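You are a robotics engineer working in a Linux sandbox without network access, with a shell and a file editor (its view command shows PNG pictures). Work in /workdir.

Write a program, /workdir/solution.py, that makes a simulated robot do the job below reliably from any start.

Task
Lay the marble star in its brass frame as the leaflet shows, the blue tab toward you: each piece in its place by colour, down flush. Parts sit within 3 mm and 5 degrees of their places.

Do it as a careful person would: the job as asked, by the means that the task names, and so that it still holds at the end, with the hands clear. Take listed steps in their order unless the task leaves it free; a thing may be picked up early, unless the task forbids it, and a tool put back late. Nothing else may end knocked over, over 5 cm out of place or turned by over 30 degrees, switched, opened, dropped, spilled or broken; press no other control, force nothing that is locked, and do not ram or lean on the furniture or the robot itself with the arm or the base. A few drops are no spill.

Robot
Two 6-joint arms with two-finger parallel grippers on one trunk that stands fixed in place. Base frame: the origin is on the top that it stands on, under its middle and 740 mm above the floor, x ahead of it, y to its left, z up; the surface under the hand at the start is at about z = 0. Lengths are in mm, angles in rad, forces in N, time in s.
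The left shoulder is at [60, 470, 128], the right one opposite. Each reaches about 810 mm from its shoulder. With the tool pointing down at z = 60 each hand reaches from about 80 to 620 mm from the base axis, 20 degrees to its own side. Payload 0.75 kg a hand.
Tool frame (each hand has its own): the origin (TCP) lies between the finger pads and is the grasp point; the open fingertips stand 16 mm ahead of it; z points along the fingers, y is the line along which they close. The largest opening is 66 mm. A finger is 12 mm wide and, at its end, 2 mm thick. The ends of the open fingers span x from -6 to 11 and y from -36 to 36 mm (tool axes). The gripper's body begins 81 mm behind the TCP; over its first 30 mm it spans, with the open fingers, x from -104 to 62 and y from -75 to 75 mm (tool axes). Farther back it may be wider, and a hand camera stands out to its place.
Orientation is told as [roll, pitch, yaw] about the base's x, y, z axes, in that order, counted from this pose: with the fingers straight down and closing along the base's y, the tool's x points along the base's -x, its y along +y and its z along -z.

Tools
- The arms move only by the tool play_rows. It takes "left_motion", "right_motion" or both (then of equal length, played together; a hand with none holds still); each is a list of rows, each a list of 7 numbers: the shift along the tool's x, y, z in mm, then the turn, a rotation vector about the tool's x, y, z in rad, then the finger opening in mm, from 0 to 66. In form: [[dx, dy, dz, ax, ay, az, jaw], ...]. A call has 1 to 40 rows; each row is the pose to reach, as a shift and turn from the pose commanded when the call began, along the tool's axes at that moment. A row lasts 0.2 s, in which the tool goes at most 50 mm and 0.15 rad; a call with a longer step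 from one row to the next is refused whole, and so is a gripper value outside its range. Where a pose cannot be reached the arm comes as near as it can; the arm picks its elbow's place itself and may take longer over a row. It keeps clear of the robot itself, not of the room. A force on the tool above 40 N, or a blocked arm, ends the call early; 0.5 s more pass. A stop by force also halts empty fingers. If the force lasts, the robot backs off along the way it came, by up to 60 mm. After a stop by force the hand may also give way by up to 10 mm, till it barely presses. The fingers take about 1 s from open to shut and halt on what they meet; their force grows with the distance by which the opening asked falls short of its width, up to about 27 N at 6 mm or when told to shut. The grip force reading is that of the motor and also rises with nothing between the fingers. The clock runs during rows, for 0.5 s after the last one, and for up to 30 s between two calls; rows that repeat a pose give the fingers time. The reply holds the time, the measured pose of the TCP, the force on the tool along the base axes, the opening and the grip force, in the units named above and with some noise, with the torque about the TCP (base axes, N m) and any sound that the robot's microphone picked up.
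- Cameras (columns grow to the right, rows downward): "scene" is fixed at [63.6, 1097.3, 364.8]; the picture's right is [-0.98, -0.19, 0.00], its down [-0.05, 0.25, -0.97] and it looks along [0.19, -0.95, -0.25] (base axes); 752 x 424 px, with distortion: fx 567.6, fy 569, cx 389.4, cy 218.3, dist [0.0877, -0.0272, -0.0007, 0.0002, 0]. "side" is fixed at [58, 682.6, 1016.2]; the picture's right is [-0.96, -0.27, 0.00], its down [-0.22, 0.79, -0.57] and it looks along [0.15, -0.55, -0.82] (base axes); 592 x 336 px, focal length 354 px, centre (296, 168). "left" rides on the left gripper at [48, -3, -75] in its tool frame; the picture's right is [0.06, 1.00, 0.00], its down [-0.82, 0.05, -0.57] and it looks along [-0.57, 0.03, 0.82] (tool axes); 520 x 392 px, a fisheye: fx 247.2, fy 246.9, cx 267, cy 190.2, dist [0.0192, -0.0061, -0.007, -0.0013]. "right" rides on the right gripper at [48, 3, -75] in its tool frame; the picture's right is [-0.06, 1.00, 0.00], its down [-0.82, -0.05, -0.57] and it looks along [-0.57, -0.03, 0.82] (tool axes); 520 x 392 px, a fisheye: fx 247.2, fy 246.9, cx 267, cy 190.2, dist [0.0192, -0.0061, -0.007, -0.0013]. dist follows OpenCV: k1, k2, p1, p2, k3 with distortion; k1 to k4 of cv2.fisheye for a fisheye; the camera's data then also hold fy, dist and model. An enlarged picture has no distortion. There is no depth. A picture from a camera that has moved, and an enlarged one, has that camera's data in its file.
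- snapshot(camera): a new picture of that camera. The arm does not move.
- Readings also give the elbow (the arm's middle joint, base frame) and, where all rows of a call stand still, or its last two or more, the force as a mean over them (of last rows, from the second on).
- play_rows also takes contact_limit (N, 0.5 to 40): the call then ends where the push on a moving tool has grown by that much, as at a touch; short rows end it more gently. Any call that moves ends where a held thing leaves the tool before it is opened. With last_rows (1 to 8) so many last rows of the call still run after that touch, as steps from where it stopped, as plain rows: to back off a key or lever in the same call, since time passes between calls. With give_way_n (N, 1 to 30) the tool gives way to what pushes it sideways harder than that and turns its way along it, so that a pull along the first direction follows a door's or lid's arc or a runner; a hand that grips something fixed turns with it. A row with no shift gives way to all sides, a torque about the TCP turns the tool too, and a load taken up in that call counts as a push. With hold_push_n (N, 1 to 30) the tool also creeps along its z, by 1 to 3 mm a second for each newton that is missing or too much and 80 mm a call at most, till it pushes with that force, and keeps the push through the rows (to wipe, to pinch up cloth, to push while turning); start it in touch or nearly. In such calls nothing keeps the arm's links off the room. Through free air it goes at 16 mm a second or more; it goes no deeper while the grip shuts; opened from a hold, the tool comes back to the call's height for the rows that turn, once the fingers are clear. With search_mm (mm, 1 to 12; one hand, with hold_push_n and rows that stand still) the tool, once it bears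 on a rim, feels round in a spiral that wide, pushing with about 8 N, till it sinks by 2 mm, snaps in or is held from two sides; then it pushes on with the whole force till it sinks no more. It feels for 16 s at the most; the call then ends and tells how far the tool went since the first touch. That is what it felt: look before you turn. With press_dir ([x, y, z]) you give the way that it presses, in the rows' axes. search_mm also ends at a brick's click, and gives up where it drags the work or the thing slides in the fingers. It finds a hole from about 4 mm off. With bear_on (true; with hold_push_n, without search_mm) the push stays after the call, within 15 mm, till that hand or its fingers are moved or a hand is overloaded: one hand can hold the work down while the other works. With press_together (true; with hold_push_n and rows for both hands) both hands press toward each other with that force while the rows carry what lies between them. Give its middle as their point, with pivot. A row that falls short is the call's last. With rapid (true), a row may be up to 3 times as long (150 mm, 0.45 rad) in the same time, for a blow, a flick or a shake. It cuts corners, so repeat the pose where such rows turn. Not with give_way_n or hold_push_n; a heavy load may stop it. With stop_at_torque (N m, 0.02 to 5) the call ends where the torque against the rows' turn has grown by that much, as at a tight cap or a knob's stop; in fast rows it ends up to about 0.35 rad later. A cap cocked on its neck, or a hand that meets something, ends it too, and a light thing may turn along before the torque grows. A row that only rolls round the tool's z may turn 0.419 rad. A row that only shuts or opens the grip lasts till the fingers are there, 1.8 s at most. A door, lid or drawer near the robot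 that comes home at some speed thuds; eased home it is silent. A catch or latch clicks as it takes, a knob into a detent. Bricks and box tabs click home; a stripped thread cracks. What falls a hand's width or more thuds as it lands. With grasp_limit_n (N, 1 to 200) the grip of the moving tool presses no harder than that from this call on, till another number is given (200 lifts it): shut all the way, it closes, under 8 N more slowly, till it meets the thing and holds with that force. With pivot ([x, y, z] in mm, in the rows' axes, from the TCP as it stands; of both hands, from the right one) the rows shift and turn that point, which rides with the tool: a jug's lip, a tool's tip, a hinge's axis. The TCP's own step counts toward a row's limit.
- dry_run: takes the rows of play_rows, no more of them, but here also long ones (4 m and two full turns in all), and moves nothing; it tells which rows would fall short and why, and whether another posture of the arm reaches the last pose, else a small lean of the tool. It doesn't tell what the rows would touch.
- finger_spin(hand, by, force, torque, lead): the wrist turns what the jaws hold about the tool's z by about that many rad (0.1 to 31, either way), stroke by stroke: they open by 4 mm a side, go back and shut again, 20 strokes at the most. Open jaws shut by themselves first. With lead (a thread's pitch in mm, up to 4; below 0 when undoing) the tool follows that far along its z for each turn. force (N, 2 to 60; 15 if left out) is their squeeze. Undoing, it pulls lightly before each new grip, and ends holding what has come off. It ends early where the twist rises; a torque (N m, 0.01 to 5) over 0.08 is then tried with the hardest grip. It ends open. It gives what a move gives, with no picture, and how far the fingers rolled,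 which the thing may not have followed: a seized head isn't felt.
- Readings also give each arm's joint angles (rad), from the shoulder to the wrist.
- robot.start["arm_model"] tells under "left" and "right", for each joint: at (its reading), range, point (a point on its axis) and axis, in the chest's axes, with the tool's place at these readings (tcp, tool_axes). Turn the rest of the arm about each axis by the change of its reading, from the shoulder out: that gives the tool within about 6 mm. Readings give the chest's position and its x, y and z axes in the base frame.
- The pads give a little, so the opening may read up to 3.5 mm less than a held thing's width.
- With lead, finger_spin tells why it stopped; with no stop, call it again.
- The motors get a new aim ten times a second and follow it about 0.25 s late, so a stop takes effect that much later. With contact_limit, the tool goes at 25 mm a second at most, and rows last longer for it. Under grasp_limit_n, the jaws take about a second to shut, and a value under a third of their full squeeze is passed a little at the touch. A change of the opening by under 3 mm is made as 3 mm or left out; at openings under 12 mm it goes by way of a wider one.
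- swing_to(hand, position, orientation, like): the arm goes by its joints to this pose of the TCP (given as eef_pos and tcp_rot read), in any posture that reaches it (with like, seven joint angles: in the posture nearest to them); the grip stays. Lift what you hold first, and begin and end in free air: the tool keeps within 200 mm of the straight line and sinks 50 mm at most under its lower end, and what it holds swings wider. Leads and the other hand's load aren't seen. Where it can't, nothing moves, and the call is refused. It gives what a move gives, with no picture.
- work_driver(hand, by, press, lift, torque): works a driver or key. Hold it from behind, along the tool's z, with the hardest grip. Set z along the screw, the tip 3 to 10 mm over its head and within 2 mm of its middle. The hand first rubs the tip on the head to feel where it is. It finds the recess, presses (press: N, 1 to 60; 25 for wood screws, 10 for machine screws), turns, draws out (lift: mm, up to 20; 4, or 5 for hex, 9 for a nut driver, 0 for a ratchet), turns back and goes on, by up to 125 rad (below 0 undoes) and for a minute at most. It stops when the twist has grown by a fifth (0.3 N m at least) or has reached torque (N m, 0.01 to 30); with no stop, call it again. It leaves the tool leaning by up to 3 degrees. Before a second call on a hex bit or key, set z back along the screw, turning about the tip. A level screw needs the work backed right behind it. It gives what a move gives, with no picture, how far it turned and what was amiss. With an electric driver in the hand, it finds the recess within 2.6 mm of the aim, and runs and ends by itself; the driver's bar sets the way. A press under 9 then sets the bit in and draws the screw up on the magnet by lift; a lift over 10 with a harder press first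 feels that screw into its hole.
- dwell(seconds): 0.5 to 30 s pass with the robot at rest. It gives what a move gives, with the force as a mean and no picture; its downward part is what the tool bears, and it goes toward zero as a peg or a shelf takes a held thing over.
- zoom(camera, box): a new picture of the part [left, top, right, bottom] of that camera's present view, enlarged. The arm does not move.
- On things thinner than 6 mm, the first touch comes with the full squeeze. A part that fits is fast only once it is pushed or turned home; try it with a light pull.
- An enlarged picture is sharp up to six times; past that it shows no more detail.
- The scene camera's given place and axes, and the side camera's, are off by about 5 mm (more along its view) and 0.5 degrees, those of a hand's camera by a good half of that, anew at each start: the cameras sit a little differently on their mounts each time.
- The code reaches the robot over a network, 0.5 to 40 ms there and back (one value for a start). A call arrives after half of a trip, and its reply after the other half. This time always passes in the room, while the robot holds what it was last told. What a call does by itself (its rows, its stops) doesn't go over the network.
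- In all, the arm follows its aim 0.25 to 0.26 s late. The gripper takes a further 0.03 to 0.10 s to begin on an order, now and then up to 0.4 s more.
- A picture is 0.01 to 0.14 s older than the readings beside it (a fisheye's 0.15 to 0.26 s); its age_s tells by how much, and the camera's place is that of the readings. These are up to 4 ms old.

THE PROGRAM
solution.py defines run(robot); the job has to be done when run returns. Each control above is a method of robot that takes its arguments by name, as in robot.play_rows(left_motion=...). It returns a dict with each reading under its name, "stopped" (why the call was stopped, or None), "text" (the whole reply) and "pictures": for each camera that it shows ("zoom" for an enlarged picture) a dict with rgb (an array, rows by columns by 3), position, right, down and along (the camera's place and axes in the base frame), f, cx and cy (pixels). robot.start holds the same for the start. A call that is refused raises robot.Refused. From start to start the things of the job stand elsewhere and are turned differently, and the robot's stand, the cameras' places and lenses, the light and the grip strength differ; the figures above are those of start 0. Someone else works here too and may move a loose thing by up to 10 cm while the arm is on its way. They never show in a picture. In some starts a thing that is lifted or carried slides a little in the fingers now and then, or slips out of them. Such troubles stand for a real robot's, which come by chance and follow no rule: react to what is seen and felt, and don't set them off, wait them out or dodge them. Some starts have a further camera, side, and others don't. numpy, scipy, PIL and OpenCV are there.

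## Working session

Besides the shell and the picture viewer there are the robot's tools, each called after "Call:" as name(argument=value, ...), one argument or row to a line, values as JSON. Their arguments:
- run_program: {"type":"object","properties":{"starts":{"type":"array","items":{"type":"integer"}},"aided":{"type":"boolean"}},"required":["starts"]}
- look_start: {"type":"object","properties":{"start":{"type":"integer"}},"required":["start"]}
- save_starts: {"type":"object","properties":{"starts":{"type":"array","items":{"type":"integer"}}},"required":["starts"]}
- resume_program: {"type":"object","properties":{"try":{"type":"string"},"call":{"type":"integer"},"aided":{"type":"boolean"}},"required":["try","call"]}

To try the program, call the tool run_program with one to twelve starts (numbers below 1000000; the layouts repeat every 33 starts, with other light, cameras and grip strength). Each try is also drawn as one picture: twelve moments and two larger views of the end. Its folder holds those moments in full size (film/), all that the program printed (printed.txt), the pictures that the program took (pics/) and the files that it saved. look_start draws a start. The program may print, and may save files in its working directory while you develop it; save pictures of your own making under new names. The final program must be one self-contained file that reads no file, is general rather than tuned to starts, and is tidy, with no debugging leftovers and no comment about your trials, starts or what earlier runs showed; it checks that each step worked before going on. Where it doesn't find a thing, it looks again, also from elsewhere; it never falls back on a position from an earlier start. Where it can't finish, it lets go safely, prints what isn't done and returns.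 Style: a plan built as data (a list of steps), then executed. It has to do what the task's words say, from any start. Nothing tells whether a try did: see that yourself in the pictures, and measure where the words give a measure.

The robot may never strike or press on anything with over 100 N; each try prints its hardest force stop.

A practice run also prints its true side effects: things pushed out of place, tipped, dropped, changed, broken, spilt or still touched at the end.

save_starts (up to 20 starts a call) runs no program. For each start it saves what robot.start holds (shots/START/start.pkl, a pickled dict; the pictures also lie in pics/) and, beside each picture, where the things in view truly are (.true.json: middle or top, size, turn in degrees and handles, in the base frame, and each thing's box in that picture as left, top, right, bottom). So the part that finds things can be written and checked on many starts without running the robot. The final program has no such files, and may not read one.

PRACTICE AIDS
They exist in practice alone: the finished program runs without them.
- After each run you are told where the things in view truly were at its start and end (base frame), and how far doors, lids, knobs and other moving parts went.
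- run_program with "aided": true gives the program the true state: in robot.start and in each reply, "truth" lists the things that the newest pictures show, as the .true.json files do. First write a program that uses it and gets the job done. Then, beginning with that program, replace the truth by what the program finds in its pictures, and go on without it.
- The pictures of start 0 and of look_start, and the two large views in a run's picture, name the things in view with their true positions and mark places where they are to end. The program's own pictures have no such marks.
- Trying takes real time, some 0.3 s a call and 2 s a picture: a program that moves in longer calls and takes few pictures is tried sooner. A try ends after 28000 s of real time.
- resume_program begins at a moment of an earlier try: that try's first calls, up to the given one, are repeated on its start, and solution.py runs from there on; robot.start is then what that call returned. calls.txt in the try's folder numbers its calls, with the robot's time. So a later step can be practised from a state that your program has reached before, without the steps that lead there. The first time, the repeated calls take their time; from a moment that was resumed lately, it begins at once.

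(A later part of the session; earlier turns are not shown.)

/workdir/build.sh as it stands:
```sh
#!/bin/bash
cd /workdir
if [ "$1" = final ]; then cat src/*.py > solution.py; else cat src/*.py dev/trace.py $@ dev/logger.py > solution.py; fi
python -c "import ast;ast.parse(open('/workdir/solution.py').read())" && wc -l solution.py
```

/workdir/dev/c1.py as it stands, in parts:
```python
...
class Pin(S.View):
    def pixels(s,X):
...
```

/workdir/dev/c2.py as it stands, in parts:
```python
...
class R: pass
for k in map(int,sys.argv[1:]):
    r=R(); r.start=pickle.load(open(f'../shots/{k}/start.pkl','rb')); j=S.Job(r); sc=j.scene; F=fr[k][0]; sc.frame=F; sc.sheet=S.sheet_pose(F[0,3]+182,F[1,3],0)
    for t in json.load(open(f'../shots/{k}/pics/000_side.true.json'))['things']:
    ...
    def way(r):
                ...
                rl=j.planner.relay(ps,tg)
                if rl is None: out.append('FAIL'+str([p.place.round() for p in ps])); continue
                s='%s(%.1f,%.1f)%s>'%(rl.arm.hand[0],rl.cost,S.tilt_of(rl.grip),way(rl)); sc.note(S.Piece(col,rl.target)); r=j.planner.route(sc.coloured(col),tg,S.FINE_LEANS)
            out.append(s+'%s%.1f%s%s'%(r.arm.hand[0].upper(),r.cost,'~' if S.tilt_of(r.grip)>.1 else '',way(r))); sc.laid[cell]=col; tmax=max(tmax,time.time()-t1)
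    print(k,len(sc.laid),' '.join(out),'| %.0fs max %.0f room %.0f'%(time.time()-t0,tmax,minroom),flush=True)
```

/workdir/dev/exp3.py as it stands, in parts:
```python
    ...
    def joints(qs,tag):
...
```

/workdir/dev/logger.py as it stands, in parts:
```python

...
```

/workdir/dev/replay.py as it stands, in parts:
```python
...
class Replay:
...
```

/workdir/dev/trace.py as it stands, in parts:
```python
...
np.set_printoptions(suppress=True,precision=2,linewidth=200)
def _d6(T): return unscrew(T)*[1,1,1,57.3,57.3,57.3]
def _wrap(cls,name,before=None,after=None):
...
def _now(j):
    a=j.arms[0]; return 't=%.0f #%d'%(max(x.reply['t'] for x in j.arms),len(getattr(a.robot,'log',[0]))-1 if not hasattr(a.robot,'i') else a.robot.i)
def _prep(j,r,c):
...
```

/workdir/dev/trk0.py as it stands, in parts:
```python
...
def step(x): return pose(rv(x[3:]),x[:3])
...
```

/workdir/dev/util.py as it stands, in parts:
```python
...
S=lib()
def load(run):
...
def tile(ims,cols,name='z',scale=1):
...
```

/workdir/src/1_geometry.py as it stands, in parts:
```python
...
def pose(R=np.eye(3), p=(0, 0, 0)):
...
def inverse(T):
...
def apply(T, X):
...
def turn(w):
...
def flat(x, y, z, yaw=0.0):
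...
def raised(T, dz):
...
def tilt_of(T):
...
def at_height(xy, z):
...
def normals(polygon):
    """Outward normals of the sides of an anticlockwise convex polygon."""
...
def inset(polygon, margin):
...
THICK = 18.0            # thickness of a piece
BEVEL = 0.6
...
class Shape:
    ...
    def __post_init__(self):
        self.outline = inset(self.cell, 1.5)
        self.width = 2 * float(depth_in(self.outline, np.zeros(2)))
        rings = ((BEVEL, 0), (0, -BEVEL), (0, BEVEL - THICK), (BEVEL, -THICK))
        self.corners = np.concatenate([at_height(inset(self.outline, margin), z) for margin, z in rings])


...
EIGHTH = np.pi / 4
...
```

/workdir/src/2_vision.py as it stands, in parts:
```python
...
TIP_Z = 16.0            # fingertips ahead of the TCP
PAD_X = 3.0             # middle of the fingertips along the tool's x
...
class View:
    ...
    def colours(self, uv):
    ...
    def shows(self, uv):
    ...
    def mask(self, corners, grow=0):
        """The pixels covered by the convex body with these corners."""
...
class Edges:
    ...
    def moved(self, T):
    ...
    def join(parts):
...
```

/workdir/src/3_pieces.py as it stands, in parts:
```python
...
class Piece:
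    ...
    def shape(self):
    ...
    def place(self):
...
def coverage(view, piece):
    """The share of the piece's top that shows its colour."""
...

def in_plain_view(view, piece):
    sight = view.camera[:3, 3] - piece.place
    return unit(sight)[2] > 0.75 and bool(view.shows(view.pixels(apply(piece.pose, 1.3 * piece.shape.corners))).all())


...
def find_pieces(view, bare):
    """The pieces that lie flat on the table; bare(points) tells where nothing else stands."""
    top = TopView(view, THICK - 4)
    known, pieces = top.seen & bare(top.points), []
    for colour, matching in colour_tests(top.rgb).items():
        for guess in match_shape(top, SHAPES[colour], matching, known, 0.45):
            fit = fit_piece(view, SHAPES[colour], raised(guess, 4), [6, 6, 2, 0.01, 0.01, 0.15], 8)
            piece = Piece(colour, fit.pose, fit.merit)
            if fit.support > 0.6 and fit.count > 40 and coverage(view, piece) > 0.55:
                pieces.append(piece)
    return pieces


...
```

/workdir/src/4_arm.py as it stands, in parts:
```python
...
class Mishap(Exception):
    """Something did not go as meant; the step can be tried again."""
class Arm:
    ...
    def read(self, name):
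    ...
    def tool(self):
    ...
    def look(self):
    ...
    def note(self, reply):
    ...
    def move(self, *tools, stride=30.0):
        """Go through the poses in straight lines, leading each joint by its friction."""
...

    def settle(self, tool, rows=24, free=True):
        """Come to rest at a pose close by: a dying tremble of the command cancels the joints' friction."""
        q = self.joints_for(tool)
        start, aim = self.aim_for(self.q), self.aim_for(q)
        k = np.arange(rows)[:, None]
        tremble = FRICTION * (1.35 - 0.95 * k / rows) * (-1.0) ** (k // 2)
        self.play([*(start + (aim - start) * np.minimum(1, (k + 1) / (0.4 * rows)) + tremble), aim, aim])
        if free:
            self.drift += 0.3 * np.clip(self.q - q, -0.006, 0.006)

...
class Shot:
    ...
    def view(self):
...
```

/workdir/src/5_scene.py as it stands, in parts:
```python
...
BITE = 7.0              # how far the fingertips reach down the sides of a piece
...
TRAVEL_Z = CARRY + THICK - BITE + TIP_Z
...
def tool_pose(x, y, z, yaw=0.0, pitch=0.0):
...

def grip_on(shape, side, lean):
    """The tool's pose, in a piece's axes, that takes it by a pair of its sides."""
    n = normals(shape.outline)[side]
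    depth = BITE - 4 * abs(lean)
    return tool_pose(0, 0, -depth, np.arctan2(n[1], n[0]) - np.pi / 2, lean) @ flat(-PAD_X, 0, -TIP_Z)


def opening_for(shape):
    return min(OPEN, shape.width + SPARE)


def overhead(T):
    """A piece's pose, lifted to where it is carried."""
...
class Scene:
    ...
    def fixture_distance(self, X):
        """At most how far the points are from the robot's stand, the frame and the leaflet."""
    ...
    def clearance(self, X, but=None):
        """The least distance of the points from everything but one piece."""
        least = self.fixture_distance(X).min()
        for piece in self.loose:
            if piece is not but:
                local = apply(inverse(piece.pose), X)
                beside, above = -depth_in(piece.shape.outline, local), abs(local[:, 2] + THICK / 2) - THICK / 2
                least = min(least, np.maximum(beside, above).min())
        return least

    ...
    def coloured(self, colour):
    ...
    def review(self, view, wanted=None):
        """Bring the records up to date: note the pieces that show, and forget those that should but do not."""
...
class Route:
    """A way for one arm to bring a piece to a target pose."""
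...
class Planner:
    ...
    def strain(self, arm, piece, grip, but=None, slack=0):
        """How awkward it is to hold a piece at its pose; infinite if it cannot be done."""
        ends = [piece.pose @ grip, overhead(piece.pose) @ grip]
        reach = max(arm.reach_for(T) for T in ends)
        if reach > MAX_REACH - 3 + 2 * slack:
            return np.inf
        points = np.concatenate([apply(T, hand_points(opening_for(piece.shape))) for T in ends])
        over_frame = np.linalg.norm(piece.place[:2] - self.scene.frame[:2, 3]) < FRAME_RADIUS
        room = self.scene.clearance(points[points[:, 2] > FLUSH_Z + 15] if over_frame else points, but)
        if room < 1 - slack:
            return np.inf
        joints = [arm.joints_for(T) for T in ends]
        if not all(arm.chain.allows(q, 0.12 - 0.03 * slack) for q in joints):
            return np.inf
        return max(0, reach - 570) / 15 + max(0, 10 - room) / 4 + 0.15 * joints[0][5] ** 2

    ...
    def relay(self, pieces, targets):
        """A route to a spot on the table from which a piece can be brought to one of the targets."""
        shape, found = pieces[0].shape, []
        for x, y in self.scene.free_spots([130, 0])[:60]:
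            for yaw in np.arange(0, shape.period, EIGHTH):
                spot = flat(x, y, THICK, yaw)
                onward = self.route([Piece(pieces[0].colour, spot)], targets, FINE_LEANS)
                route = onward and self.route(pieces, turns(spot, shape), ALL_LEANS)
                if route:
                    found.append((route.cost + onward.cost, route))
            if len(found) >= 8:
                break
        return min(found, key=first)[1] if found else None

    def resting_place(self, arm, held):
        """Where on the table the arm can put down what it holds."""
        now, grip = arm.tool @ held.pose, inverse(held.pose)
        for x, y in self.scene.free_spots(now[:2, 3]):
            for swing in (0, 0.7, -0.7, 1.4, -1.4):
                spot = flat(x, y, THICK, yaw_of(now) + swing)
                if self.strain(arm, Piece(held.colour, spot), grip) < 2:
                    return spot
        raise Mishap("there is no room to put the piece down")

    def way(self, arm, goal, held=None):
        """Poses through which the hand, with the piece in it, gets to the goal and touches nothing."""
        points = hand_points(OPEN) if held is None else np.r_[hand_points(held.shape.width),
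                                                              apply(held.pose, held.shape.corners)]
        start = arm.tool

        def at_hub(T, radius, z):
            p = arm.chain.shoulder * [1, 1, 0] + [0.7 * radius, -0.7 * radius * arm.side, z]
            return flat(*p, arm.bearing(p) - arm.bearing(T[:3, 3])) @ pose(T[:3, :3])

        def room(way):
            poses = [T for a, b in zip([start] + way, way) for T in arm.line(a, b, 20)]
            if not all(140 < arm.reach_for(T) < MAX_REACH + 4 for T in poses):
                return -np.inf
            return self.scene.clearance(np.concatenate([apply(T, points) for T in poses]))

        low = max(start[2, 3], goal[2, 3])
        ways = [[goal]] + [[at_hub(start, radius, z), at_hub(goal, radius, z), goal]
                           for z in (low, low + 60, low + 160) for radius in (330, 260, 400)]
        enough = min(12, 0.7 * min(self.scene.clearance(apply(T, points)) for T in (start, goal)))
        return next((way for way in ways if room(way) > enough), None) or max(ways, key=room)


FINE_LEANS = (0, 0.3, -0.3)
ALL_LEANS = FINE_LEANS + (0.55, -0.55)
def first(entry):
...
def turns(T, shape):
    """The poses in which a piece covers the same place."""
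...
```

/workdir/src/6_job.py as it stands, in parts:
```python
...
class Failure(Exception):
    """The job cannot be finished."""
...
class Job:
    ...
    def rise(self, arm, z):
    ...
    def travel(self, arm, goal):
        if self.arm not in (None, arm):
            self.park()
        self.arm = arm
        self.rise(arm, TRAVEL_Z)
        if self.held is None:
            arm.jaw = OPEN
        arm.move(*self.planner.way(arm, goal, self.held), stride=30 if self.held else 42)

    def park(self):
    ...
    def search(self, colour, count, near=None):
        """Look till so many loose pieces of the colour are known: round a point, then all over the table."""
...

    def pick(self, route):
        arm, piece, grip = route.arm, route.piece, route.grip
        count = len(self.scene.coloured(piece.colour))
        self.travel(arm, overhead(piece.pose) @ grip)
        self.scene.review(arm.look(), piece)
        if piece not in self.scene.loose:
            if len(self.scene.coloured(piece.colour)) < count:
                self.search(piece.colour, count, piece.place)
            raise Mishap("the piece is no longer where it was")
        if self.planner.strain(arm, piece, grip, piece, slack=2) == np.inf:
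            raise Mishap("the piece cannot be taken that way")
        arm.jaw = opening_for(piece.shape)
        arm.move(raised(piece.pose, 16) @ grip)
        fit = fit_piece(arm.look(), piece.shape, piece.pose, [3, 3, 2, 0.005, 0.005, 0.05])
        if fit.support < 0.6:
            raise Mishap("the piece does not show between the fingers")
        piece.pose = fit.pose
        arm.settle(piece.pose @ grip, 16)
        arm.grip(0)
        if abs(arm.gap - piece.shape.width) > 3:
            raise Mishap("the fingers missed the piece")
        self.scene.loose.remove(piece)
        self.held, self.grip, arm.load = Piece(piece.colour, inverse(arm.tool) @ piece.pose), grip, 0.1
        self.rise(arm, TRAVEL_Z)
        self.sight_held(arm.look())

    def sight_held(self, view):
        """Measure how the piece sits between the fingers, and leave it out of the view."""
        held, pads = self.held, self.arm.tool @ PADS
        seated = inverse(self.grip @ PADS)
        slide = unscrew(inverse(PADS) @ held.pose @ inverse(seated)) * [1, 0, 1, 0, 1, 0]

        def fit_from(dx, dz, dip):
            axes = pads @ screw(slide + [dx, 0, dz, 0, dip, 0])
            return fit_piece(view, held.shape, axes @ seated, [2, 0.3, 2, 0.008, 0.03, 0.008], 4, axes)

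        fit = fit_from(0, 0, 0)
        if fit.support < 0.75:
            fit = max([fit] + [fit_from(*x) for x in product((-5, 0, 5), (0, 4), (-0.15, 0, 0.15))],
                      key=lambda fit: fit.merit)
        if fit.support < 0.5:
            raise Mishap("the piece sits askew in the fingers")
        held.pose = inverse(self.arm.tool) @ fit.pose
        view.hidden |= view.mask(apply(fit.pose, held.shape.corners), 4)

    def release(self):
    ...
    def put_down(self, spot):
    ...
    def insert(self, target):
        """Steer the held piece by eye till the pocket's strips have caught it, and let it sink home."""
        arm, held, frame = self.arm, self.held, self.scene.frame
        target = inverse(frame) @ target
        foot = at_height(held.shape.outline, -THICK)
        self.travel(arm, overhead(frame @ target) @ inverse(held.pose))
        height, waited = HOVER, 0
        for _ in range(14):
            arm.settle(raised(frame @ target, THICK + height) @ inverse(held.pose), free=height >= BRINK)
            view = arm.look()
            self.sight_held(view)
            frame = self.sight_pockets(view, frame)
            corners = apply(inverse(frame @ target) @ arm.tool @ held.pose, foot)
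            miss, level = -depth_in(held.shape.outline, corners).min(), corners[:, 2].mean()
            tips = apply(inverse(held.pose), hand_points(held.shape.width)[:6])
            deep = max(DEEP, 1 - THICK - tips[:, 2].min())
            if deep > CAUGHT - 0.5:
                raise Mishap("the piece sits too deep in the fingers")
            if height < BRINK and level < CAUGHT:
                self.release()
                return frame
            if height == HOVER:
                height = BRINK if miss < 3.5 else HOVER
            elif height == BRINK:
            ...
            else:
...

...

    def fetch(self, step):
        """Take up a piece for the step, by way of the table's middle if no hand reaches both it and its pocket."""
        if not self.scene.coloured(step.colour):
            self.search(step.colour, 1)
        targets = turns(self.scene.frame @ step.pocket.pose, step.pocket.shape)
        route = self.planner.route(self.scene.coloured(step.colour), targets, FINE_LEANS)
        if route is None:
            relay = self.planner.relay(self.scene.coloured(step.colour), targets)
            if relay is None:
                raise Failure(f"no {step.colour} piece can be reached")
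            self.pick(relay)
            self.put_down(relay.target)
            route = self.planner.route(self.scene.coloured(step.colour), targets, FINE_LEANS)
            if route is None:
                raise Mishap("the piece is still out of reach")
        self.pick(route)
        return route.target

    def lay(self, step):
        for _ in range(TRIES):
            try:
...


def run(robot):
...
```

```bash
cd /workdir && python - <<'EOF'
s=open('dev/trace.py').read()
s=s.replace("len(getattr(a.robot,'log',[0]))-1 if not hasattr(a.robot,'i') else a.robot.i)","vars(a.robot).get('i',len(a.robot.log)-1))")
s=s.replace("def _d6(T)","""import builtins as _b
_out=open('trace.txt','w') if __name__!='P' else None
def print(*a,**k):
    _b.print(*a,**k,file=_out,flush=True)
    if _out and len(a)==1 and isinstance(a[0],str) and a[0][0]!=' ': _b.print(*a)
def _d6(T)""",1)
open('dev/trace.py','w').write(s)
EOF
cat > dev/rp.py <<'EOF'
# replay a run with its own code (default) or with the current sources (cur)
from replay import *
def current():
    src=''.join(open(f).read() for f in sorted(glob.glob('/workdir/src/*.py'))+['/workdir/dev/trace.py'])
    m=types.ModuleType('P'); sys.modules['P']=m; open('/tmp/cur.py','w').write(src); exec(compile(src,'/tmp/cur.py','exec'),m.__dict__); return m
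if __name__=='__main__':
    P=current(); r=Replay(load(sys.argv[1]))
    try: P.run(r)
    except Done: print('end of log')
EOF
./build.sh; cd dev; python rp.py ../runs/011_start1; python rp.py ../runs/011_start2; cat ../runs/011_start1/calls.txt | awk '{print $1,$2,$3,$4,$5,$6}' | tr '\n' ';' | cut -c1-1500
```

```text
1568 solution.py
frame [346.46  21.14  30.     0.     0.    -0.22] sheet [515.01  20.99   7.42] t=86 #60
loose 16 b(293,465) b(405,-328) b(331,-188) b(154,-323) g(479,363) g(250,-374) g(567,350) g(196,193) r(72,313) r(188,-215) r(392,226) r(597,-322) y(195,349) y(536,-429) y(555,-241) y(398,318)
== green diamond at 22 degrees 0 t=86 #60
 pick left green [195.64 192.51   8.83] lean 0.00 cost 0.2 to [390.91  39.36  30.  ] t=86 #60
end of log
frame [292.15  19.42  30.     0.     0.    -0.22] sheet [456.51   7.42   5.34] t=87 #61
loose 22 b(692,-356) b(704,-468) b(763,-465) b(682,-444) b(769,-510) b(322,481) b(128,-216) b(278,-204) b(545,-301) g(356,338) g(370,-184) g(278,218) g(159,216) r(754,-355) r(20,-203) r(489,380) r(468,307) r(351,-319) y(340,-440) y(277,392) y(459,-311) y(31,97)
== green diamond at 22 degrees 0 t=87 #61
 pick left green [278.21 217.54   8.8 ] lean 0.00 cost 0.2 to [336.6   37.64  30.  ] t=87 #61
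end of log
1 0.8 s swing_to  ;2 2.1 s play_rows  ;3 3.3 s play_rows  ;4 4.0 s swing_to  ;5 5.2 s play_rows  ;6 6.9 s play_rows  ;7 7.0 s snapshot  ;8 8.7 s play_rows  ;9 8.7 s snapshot  ;10 10.7 s play_rows  ;11 10.7 s snapshot  ;12 11.9 s play_rows  ;13 11.9 s snapshot  ;14 13.5 s play_rows  ;15 13.5 s snapshot  ;16 14.9 s play_rows  ;17 14.9 s snapshot  ;18 16.5 s play_rows  ;19 16.5 s snapshot  ;20 18.1 s play_rows  ;21 18.1 s snapshot  ;22 22.6 s play_rows  ;23 22.6 s snapshot  ;24 27.1 s play_rows  ;25 27.1 s snapshot  ;26 30.9 s play_rows  ;27 30.9 s snapshot  ;28 34.6 s play_rows  ;29 34.7 s snapshot  ;30 40.5 s play_rows  ;31 40.5 s snapshot  ;32 44.3 s play_rows  ;33 44.4 s snapshot  ;34 47.9 s play_rows  ;35 49.7 s play_rows  ;36 49.7 s snapshot  ;37 51.5 s play_rows  ;38 51.5 s snapshot  ;39 53.5 s play_rows  ;40 53.5 s snapshot  ;41 54.7 s play_rows  ;42 54.7 s snapshot  ;43 56.3 s play_rows  ;44 56.3 s snapshot  ;45 57.6 s play_rows  ;46 57.7 s snapshot  ;47 59.2 s play_rows  ;48 59.3 s snapshot  ;49 60.8 s play_rows  ;50 60.8 s snapshot  ;51 67.4 s play_rows  ;52 67.4 s snapshot  ;53 71.5 s play_rows  ;54 71.6 s snapshot  ;55 75.6 s play_rows  ;56 75.7 s snapshot  ;57 81.7 s play_rows  ;58 81.7 s snapshot  ;59 85.9 s play_rows  ;60 86.0 s snapshot  ;
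```

```bash
cd /workdir/dev && cat > c4.py <<'EOF'
from rp import *
P=current(); rec=[]
f0=P.find_pieces
def fp(view,bare):
    ps=f0(view,bare)
    for p in ps:
        ring=P.inset(p.shape.outline,-16); pts=np.concatenate([np.linspace(a,b,8,endpoint=False) for a,b in zip(ring,np.roll(ring,-1,0))])
        uv=view.pixels(P.apply(p.pose,P.at_height(pts,-9))); c=view.colours(uv)[view.shows(uv)]
        w=(c[:,0]-c[:,2])/c[:,0]; rec.append((p.colour,*p.place[:2],np.percentile(w,30),np.percentile(w,60),p.merit))
    return ps
P.find_pieces=fp
for k in (1,2):
    r=Replay(load(f'../runs/011_start{k}'))
    try: P.run(r)
    except Done: pass
good=np.array([r[3:] for r in rec if r[1]<670]); print(np.percentile(good,[0,5,50,100],axis=0)); print(np.array([r[3:] for r in rec if r[1]>=670]))
EOF
python c4.py | tail -16
```

```text
== green diamond at 22 degrees 0 t=86 #60
 pick left green [195.64 192.51   8.83] lean 0.00 cost 0.2 to [390.91  39.36  30.  ] t=86 #60
frame [292.15  19.42  30.     0.     0.    -0.22] sheet [456.51   7.42   5.34] t=87 #61
loose 22 b(692,-356) b(704,-468) b(763,-465) b(682,-444) b(769,-510) b(322,481) b(128,-216) b(278,-204) b(545,-301) g(356,338) g(370,-184) g(278,218) g(159,216) r(754,-355) r(20,-203) r(489,380) r(468,307) r(351,-319) y(340,-440) y(277,392) y(459,-311) y(31,97)
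== green diamond at 22 degrees 0 t=87 #61
 pick left green [278.21 217.54   8.8 ] lean 0.00 cost 0.2 to [336.6   37.64  30.  ] t=87 #61
[[  0.27   0.39  44.79]
 [  0.38   0.4   59.74]
 [  0.42   0.43  79.05]
 [  0.45   0.47 111.63]]
[[ 0.24  0.42 40.42]
 [ 0.12  0.13 48.09]
 [ 0.12  0.13 56.73]
 [ 0.33  0.79 45.23]
 [ 0.13  0.21 43.58]
 [ 0.13  0.34 50.38]]
```

```bash
cd /workdir/dev && cat > c5.py <<'EOF'
from rp import *
P=current(); ims=[]
f0=P.find_pieces
def fp(view,bare):
    ps=f0(view,bare)
    if any(p.place[0]>670 for p in ps):
        im=np.clip(view.rgb,0,255).astype(np.uint8).copy()
        for p in ps: cv2.polylines(im,[np.round(view.pixels(P.apply(p.pose,P.at_height(p.shape.outline,0)))).astype(np.int32)],True,(255,0,255))
        ims.append(im)
    return ps
P.find_pieces=fp
try: P.run(Replay(load('../runs/011_start2')))
except Done: pass
tile(ims,2,scale=1.3)
EOF
python c5.py >/dev/null
```

```text
(no output)
```

View /workdir/view/z.png

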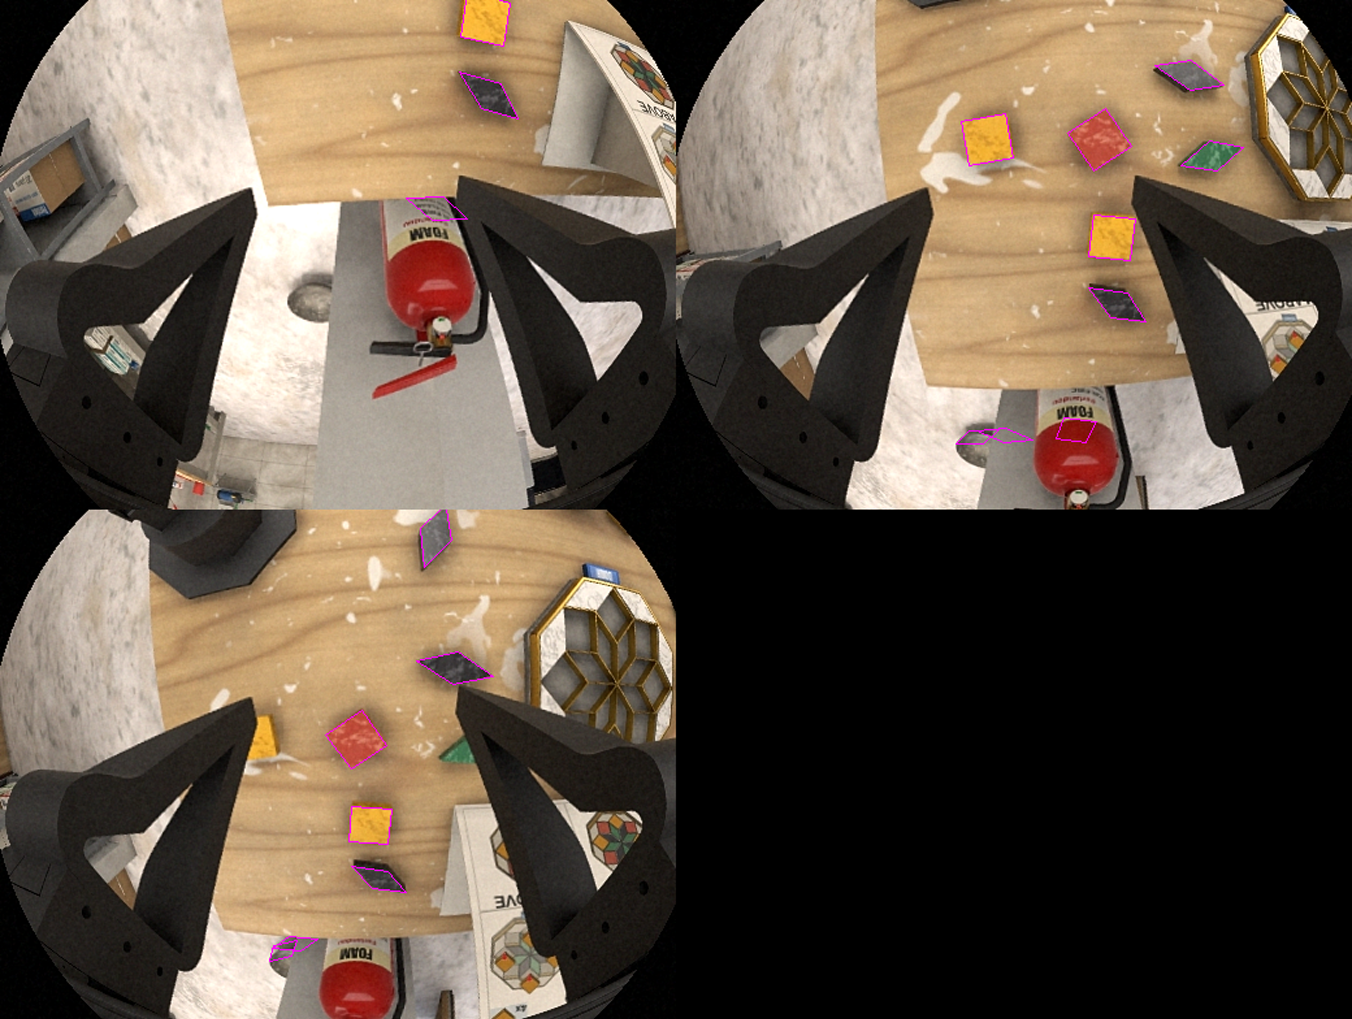

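```bash
cd /workdir && cat > dev/ed.py <<'EOF'
def sub(f,a,b):
    f='/workdir/'+f; s=open(f).read(); assert s.count(a)==1,(f,a,s.count(a)); open(f,'w').write(s.replace(a,b))
def between(f,a,b,new):
    f='/workdir/'+f; s=open(f).read(); assert s.count(a)==1,(f,a,s.count(a)); i=s.index(a); j=s.index(b,i+1) if b else len(s); open(f,'w').write(s[:i]+new+s[j:])
EOF
cd dev && python - <<'EOF'
from ed import *
f='src/3_pieces.py'
sub(f,'''def in_plain_view''','''def on_wood(view, piece):
    """Whether it is mostly the table that shows round the piece."""
    ring = inset(piece.shape.outline, -16)
    uv = view.pixels(apply(piece.pose, at_height(np.linspace(ring, np.roll(ring, 1, 0), 10), -THICK / 2)))
    r, g, b = view.colours(uv)[view.shows(uv)].T
    return np.sum((r - b > 0.22 * r) & (g - b > 0.7 * (r - g))) > 0.55 * len(r)


def in_plain_view''')
sub(f,"coverage(view, piece) > 0.55:","coverage(view, piece) > 0.55 and on_wood(view, piece):")
f='src/5_scene.py'
sub(f,"        least = self.fixture_distance(X).min()\n","        least = min(X[:, 2].min(), self.fixture_distance(X).min())\n")
between(f,'def grip_on(','def opening_for','''def grip_on(shape, side, lean):
    """The tool's pose, in a piece's axes, that takes it by a pair of its sides."""
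    n = normals(shape.outline)[side]
    return tool_pose(0, 0, 4 * abs(lean) - BITE, np.arctan2(n[1], n[0]) - np.pi / 2, lean) @ flat(-PAD_X, 0, -TIP_Z)


def touch_on(yaw, lean=0.0, cant=0.0):
    """The tool's pose, in a piece's axes, that sets the shut fingertips on its top."""
    return tool_pose(0, 0, 5 * abs(lean), yaw, lean) @ pose(turn([cant, 0, 0])) @ flat(-PAD_X, 0, -TIP_Z)


''')
sub(f,"return max(0, reach - 570) / 15 + max(0, 10 - room) / 4 + 0.15 * joints[0][5] ** 2","return max(0, reach - 570) / 15 + max(0, 9 - room) / 2 + 0.15 * joints[0][5] ** 2")
sub(f,'''    def resting_place(''','''    def slide(self, pieces):
        """A route along which the fingertips can draw a piece over the table to where it is easy to take."""
        touches = [touch_on(*angles) for angles in
                   product(np.arange(16) * EIGHTH / 2, (-0.7, -0.5, -0.25, 0, 0.25, 0.5), (-0.3, 0, 0.3))]
        starts = [Route(self.strain(arm, piece, touch, piece) + tilt_of(touch), arm, piece, touch, None)
                  for arm, piece, touch in product(self.arms, pieces, touches)]
        starts = sorted((route for route in starts if route.cost < np.inf), key=lambda route: route.cost)
        for route, length, heading in product(starts[:6], (45, 75, 110, 150), np.arange(16) * EIGHTH / 2):
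            arm, piece = route.arm, route.piece
            path = [Piece(piece.colour, flat(s * np.cos(heading), s * np.sin(heading), 0) @ piece.pose)
                    for s in np.linspace(0, length, 7)]
            rooms = [self.scene.clearance(apply(moved.pose, piece.shape.rim), piece) for moved in path]
            if (min(rooms) > min(5, rooms[0] - 0.5) and path[-1].place[0] < max(450, piece.place[0])
                    and any(self.strain(arm, path[-1], grip_on(piece.shape, side, lean), piece) < 1.2
                            for side, lean in product(range(4), FINE_LEANS))
                    and all(self.strain(arm, moved, route.grip, piece) < route.cost + 2 for moved in path)):
                route.target = path[-1].pose
                return route
        return None

    def resting_place(''')
between(f,'        def at_hub(T, radius, z):','        def room(way)','''        def at_hub(T, radius, z, inward):
            bearing = -0.8 * arm.side if inward else arm.bearing(T[:3, 3])
            p = apply(flat(*arm.chain.shoulder[:2], z, bearing), [radius, 0, 0])
            return flat(*p, bearing - arm.bearing(T[:3, 3])) @ pose(T[:3, :3])

''')
between(f,'        ways = [[goal]]','        enough =','''        ways = [[goal]]
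        for z in (low, low + 60, low + 160):
            ways += [[at_hub(T, radius, z, False), goal] for T in (start, goal) for radius in (400, 300)]
            ways += [[at_hub(start, radius, z, inward), at_hub(goal, radius, z, inward), goal]
                     for inward in (False, True) for radius in (330, 260, 400)]
''')
sub('src/1_geometry.py','''        rings = ((BEVEL''','''        self.rim = at_height(np.linspace(self.outline, np.roll(self.outline, 1, 0), 6).reshape(-1, 2), 0)
        rings = ((BEVEL''')
f='src/6_job.py'
between(f,'    def pick(self, route):','        arm.jaw = opening_for','''    def approach(self, route):
        """Go above the route's piece and make sure that it is still there."""
        arm, piece = route.arm, route.piece
        count = len(self.scene.coloured(piece.colour))
        self.travel(arm, overhead(piece.pose) @ route.grip)
        self.scene.review(arm.look(), piece)
        if piece not in self.scene.loose:
            if len(self.scene.coloured(piece.colour)) < count:
                self.search(piece.colour, count, piece.place)
            raise Mishap("the piece is no longer where it was")
        if self.planner.strain(arm, piece, route.grip, piece, slack=2) == np.inf:
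            raise Mishap("the piece cannot be taken that way")

    def slide(self, route):
        arm, piece, touch = route.arm, route.piece, route.grip
        self.approach(route)
        arm.jaw = 0.0
        arm.move(raised(piece.pose, 10) @ touch, stride=8)
        arm.press(7, raised(piece.pose, -2) @ touch, raised(route.target, -2) @ touch)
        piece.pose = route.target
        self.rise(arm, TRAVEL_Z)

    def pick(self, route):
        arm, piece, grip = route.arm, route.piece, route.grip
        self.approach(route)
''')
sub(f,'''        self.rise(arm, TRAVEL_Z)
        self.sight_held(arm.look())

    def sight_held(self, view):
        """Measure how the piece sits between the fingers, and leave it out of the view."""''','''        self.rise(arm, TRAVEL_Z)

    def sight_held(self, view):
        """Measure how the piece sits between the fingers and leave it out of the view; tell if it was seen."""''')
sub(f,'''        if fit.support < 0.5:
            raise Mishap("the piece sits askew in the fingers")
        held.pose = inverse(self.arm.tool) @ fit.pose
        view.hidden |= view.mask(apply(fit.pose, held.shape.corners), 4)
''','''        if fit.support > 0.5:
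            held.pose = inverse(self.arm.tool) @ fit.pose
            view.hidden |= view.mask(apply(fit.pose, held.shape.corners), 4)
        return fit.support > 0.5
''')
sub(f,'''        self.travel(arm, overhead(frame @ target) @ inverse(held.pose))
''','''        self.sight_held(arm.look())
        self.travel(arm, overhead(frame @ target) @ inverse(held.pose))
''')
sub(f,'''            self.sight_held(view)
            frame =''','''            if not self.sight_held(view):
                raise Mishap("the piece sits askew in the fingers")
            frame =''')
between(f,'    def fetch(self, step):','    def lay(self','''    def fetch(self, step):
        """Take up a piece for the step and return its pose to be. One that is awkward to get at is moved first."""
        for _ in range(4):
            if not self.scene.coloured(step.colour):
                self.search(step.colour, 1)
            pieces = self.scene.coloured(step.colour)
            targets = turns(self.scene.frame @ step.pocket.pose, step.pocket.shape)
            if route := self.planner.route(pieces, targets, FINE_LEANS):
                self.pick(route)
                return route.target
            if route := self.planner.relay(pieces, targets):
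                self.pick(route)
                self.put_down(route.target)
            elif route := self.planner.slide(pieces):
                self.slide(route)
            else:
                break
        raise Failure(f"no {step.colour} piece can be brought to its pocket")

''')
sub('src/4_arm.py','''    def settle(self''','''    def press(self, force, *tools):
        """Go slowly through the poses, bearing down with about that force."""
        self.load = -force / 9.81
        try:
            self.move(*tools, stride=5)
        finally:
            self.load = 0.0

    def settle(self''')
sub('src/5_scene.py','''        shape, found = pieces[0].shape, []
''','''        shape, found = pieces[0].shape, []
        if all(self.strain(arm, piece, grip_on(shape, side, lean), piece) == np.inf
               for arm, piece, side, lean in product(self.arms, pieces, range(4), ALL_LEANS)):
            return None
''')
s=open('trace.py').read()
s+='''_wrap(Job,'slide',before=lambda j,r:print(' slide',r.arm.hand,r.piece.place,'tilt %.2f cost %.1f'%(tilt_of(r.grip),r.cost),'to',r.target[:3,3],_now(j)))
_wrap(Arm,'press',after=lambda a,r,c,f,*T:print('  pressed',_d6(inverse(T[-1])@a.tool),'dz %.1f'%(a.tool[2,3]-T[-1][2,3]),a.read('ft_force')))
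'''
open('trace.py','w').write(s)
s=open('c2.py').read()
s=s.replace("""                if rl is None: out.append('FAIL'+str([p.place.round() for p in ps])); continue
                s='%s(%.1f,%.1f)%s>'%(rl.arm.hand[0],rl.cost,S.tilt_of(rl.grip),way(rl)); sc.note(S.Piece(col,rl.target)); r=j.planner.route(sc.coloured(col),tg,S.FINE_LEANS)
""","""                if rl is None:
                    sl=j.planner.slide(ps)
                    if sl is None: out.append('FAIL'+str([p.place.round() for p in ps])); continue
                    s='SLIDE(%.1f,%.2f,%s)>'%(sl.cost,S.tilt_of(sl.grip),(sl.target[:2,3]-sl.piece.pose[:2,3]).round()); sl.piece.pose=sl.target
                    r=j.planner.route(ps,tg,S.FINE_LEANS); rl=r or j.planner.relay(ps,tg)
                if r is None:
                    s+='%s(%.1f,%.1f)%s>'%(rl.arm.hand[0],rl.cost,S.tilt_of(rl.grip),way(rl)); sc.note(S.Piece(col,rl.target)); r=j.planner.route(sc.coloured(col),tg,S.FINE_LEANS)
""").replace("print(k,len(sc.laid),' '.join(out),","print(k,len(sc.laid),' '.join(o for o in out if '>' in o and not o.startswith('r(0') or 'F' in o or '!' in o or o[1] in '3456789'),").replace('F[0,3]+182','F[0,3]+172')
open('c2.py','w').write(s)
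EOF
export OMP_NUM_THREADS=1 OPENBLAS_NUM_THREADS=1
(timeout 560 python c2.py $(seq 0 16) > c2a.txt 2>&1 &) ; timeout 560 python c2.py $(seq 17 32) > c2b.txt 2>&1; sleep 8; cat c2a.txt c2b.txt
```

```text
0 16 l(2.6,0.5)*>R0.1 | 3s max 1 room 12
1 16 R3.3~* | 1s max 0 room 11
2 16  | 1s max 0 room 14
3 16 r(4.2,0.5)>L0.2 r(4.3,0.5)*>R0.1 | 3s max 1 room 17
4 16 R4.0~* | 2s max 1 room 11
5 16 l(7.5,0.5)*>L0.0 | 2s max 1 room 2
6 16  | 3s max 1 room 17
7 16 SLIDE(0.3,0.30,[-17.  42.])>L0.1* | 1s max 0 room 21
8 16  | 2s max 1 room 23
9 16 R3.2~ R3.3~ | 1s max 0 room 13
10 16 l(3.0,0.5)*>L0.5 SLIDE(0.7,0.39,[-17. -42.])>R1.3~* | 3s max 1 room 20
11 16  | 1s max 0 room 12
12 16 l(2.9,0.5)*>R0.1 | 3s max 1 room 15
13 16  | 1s max 0 room 15
14 16 SLIDE(0.9,0.75,[-53. -53.])>R1.3~* l(2.8,0.5)*>R0.0 | 3s max 1 room 11
15 16 SLIDE(0.7,0.58,[-42. -17.])>R2.0~* | 2s max 1 room 18
16 16 SLIDE(0.5,0.39,[-32. -32.])>R1.5~* | 1s max 0 room 15
17 16 l(3.0,0.5)*>L0.1 | 2s max 1 room 16
18 16  | 2s max 1 room 14
19 16 SLIDE(0.8,0.58,[-29.  69.])>L0.4* | 2s max 1 room 13
20 16 SLIDE(0.6,0.58,[-32. -32.])>R1.3~* | 2s max 1 room 19
21 16  | 1s max 0 room 13
22 16  | 3s max 1 room 23
23 16 SLIDE(0.7,0.58,[-17.  42.])>L1.3~* r(2.7,0.5)*>L0.0 SLIDE(0.8,0.58,[-42. -17.])>R1.6~* | 2s max 1 room 17
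24 16  | 2s max 1 room 16
25 16 SLIDE(4.6,0.75,[-69. -29.])>R2.5~* | 3s max 1 room 21
26 16  | 3s max 1 room 13
27 16 SLIDE(0.5,0.39,[-17.  42.])>L0.2* L3.9~ | 2s max 1 room 15
28 16 L3.4~* | 1s max 0 room 15
29 16  | 1s max 0 room 11
30 16 r(3.2,0.5)*>R0.1 | 2s max 1 room 21
31 16 SLIDE(0.6,0.58,[-32. -32.])>R2.0~* L4.3~ | 2s max 1 room 14
32 16  | 2s max 1 room 12
```

```bash
cd /workdir && ./build.sh
```

```text
1634 solution.py
```

Call:
run_program(
  starts=[2,14],
)

```text
start 2: the program ran to its end; ended at 1052 s after 482 calls; force stops 0; side effects: none; picture: runs/012_start2/film.png
truly, at the start (base frame, mm): green marble diamond middle [161.0, 216.0, 9.0], turned -175.0 degrees; black marble diamond middle [280.0, -204.0, 9.0], turned -102.0 degrees; green marble diamond middle [358.0, 338.0, 9.0], turned 75.0 degrees; black marble diamond middle [130.0, -214.0, 9.0], turned -24.0 degrees; green marble diamond middle [283.0, 218.0, 9.0], turned -179.0 degrees; black marble diamond middle [549.0, -299.0, 9.0], turned -125.0 degrees; green marble diamond middle [373.0, -182.0, 9.0], turned -74.0 degrees; black marble diamond middle [325.0, 483.0, 9.0], turned 129.0 degrees; yellow marble square middle [34.0, 96.0, 9.0], turned 57.0 degrees; red marble square middle [24.0, -202.0, 9.0], turned 38.0 degrees; yellow marble square middle [463.0, -309.0, 9.0], turned -8.0 degrees; red marble square middle [492.0, 381.0, 9.0], turned -95.0 degrees; yellow marble square middle [346.0, -438.0, 9.0], turned -176.0 degrees; red marble square middle [467.0, 308.0, 9.0], turned 90.0 degrees; yellow marble square middle [278.0, 392.0, 9.0], turned -75.0 degrees; red marble square middle [355.0, -317.0, 9.0], turned 31.0 degrees
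truly, at the end (base frame, mm): green marble diamond middle [276.0, 64.0, 21.0], turned 113.0 degrees; black marble diamond middle [251.0, 38.0, 21.0], turned -22.0 degrees; green marble diamond middle [250.0, 1.0, 21.0], turned 23.0 degrees; black marble diamond middle [339.0, 1.0, 21.0], turned -23.0 degrees; green marble diamond middle [339.0, 38.0, 21.0], turned -158.0 degrees; black marble diamond middle [277.0, -25.0, 21.0], turned 68.0 degrees; green marble diamond middle [313.0, -25.0, 21.0], turned -68.0 degrees; black marble diamond middle [314.0, 64.0, 21.0], turned 68.0 degrees; yellow marble square middle [206.0, 20.0, 21.0], turned -45.0 degrees; red marble square middle [232.0, -43.0, 21.0], turned 0.0 degrees; yellow marble square middle [384.0, 20.0, 21.0], turned 45.0 degrees; red marble square middle [358.0, 83.0, 21.0], turned -180.0 degrees; yellow marble square middle [295.0, -69.0, 21.0], turned -135.0 degrees; red marble square middle [232.0, 83.0, 21.0], turned -90.0 degrees; yellow marble square middle [295.0, 109.0, 21.0], turned -135.0 degrees; red marble square middle [358.0, -43.0, 21.0], turned 90.0 degrees
black diamond at 338 degrees: the piece does not go into its pocket
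yellow square at 0 degrees: the piece does not go into its pocket
The star is laid.
wall 716 s

start 14: the program ran to its end; ended at 970 s after 457 calls; force stops 0; side effects: none; picture: runs/012_start14/film.png
truly, at the start (base frame, mm): green marble diamond middle [196.0, 338.0, 9.0], turned -46.0 degrees; black marble diamond middle [644.0, -198.0, 9.0], turned -28.0 degrees; green marble diamond middle [247.0, 248.0, 9.0], turned -177.0 degrees; black marble diamond middle [452.0, -129.0, 9.0], turned 45.0 degrees; green marble diamond middle [385.0, 357.0, 9.0], turned 74.0 degrees; black marble diamond middle [332.0, -363.0, 9.0], turned -15.0 degrees; green marble diamond middle [107.0, -46.0, 9.0], turned 87.0 degrees; black marble diamond middle [416.0, 526.0, 9.0], turned 67.0 degrees; yellow marble square middle [672.0, 364.0, 9.0], turned -38.0 degrees; red marble square middle [294.0, -153.0, 9.0], turned -50.0 degrees; yellow marble square middle [478.0, -240.0, 9.0], turned -47.0 degrees; red marble square middle [583.0, 371.0, 9.0], turned -90.0 degrees; yellow marble square middle [454.0, -381.0, 9.0], turned -94.0 degrees; red marble square middle [68.0, 321.0, 9.0], turned 115.0 degrees; yellow marble square middle [280.0, 507.0, 9.0], turned 13.0 degrees; red marble square middle [185.0, -309.0, 9.0], turned 35.0 degrees
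truly, at the end (base frame, mm): green marble diamond middle [327.0, 114.0, 21.0], turned -67.0 degrees; black marble diamond middle [326.0, 25.0, 21.0], turned 67.0 degrees; green marble diamond middle [389.0, 89.0, 21.0], turned -157.0 degrees; black marble diamond middle [301.0, 88.0, 21.0], turned -23.0 degrees; green marble diamond middle [363.0, 25.0, 21.0], turned 112.0 degrees; black marble diamond middle [390.0, 51.0, 21.0], turned -22.0 degrees; green marble diamond middle [300.0, 52.0, 21.0], turned 22.0 degrees; black marble diamond middle [363.0, 114.0, 21.0], turned -112.0 degrees; yellow marble square middle [345.0, -19.0, 21.0], turned -135.0 degrees; red marble square middle [408.0, 7.0, 21.0], turned 0.0 degrees; yellow marble square middle [256.0, 69.0, 21.0], turned -45.0 degrees; red marble square middle [282.0, 133.0, 21.0], turned 90.0 degrees; yellow marble square middle [434.0, 70.0, 21.0], turned 45.0 degrees; red marble square middle [407.0, 132.0, 21.0], turned -180.0 degrees; yellow marble square middle [345.0, 158.0, 21.0], turned -45.0 degrees; red marble square middle [282.0, 7.0, 21.0], turned 90.0 degrees
The star is laid.
wall 663 s
```

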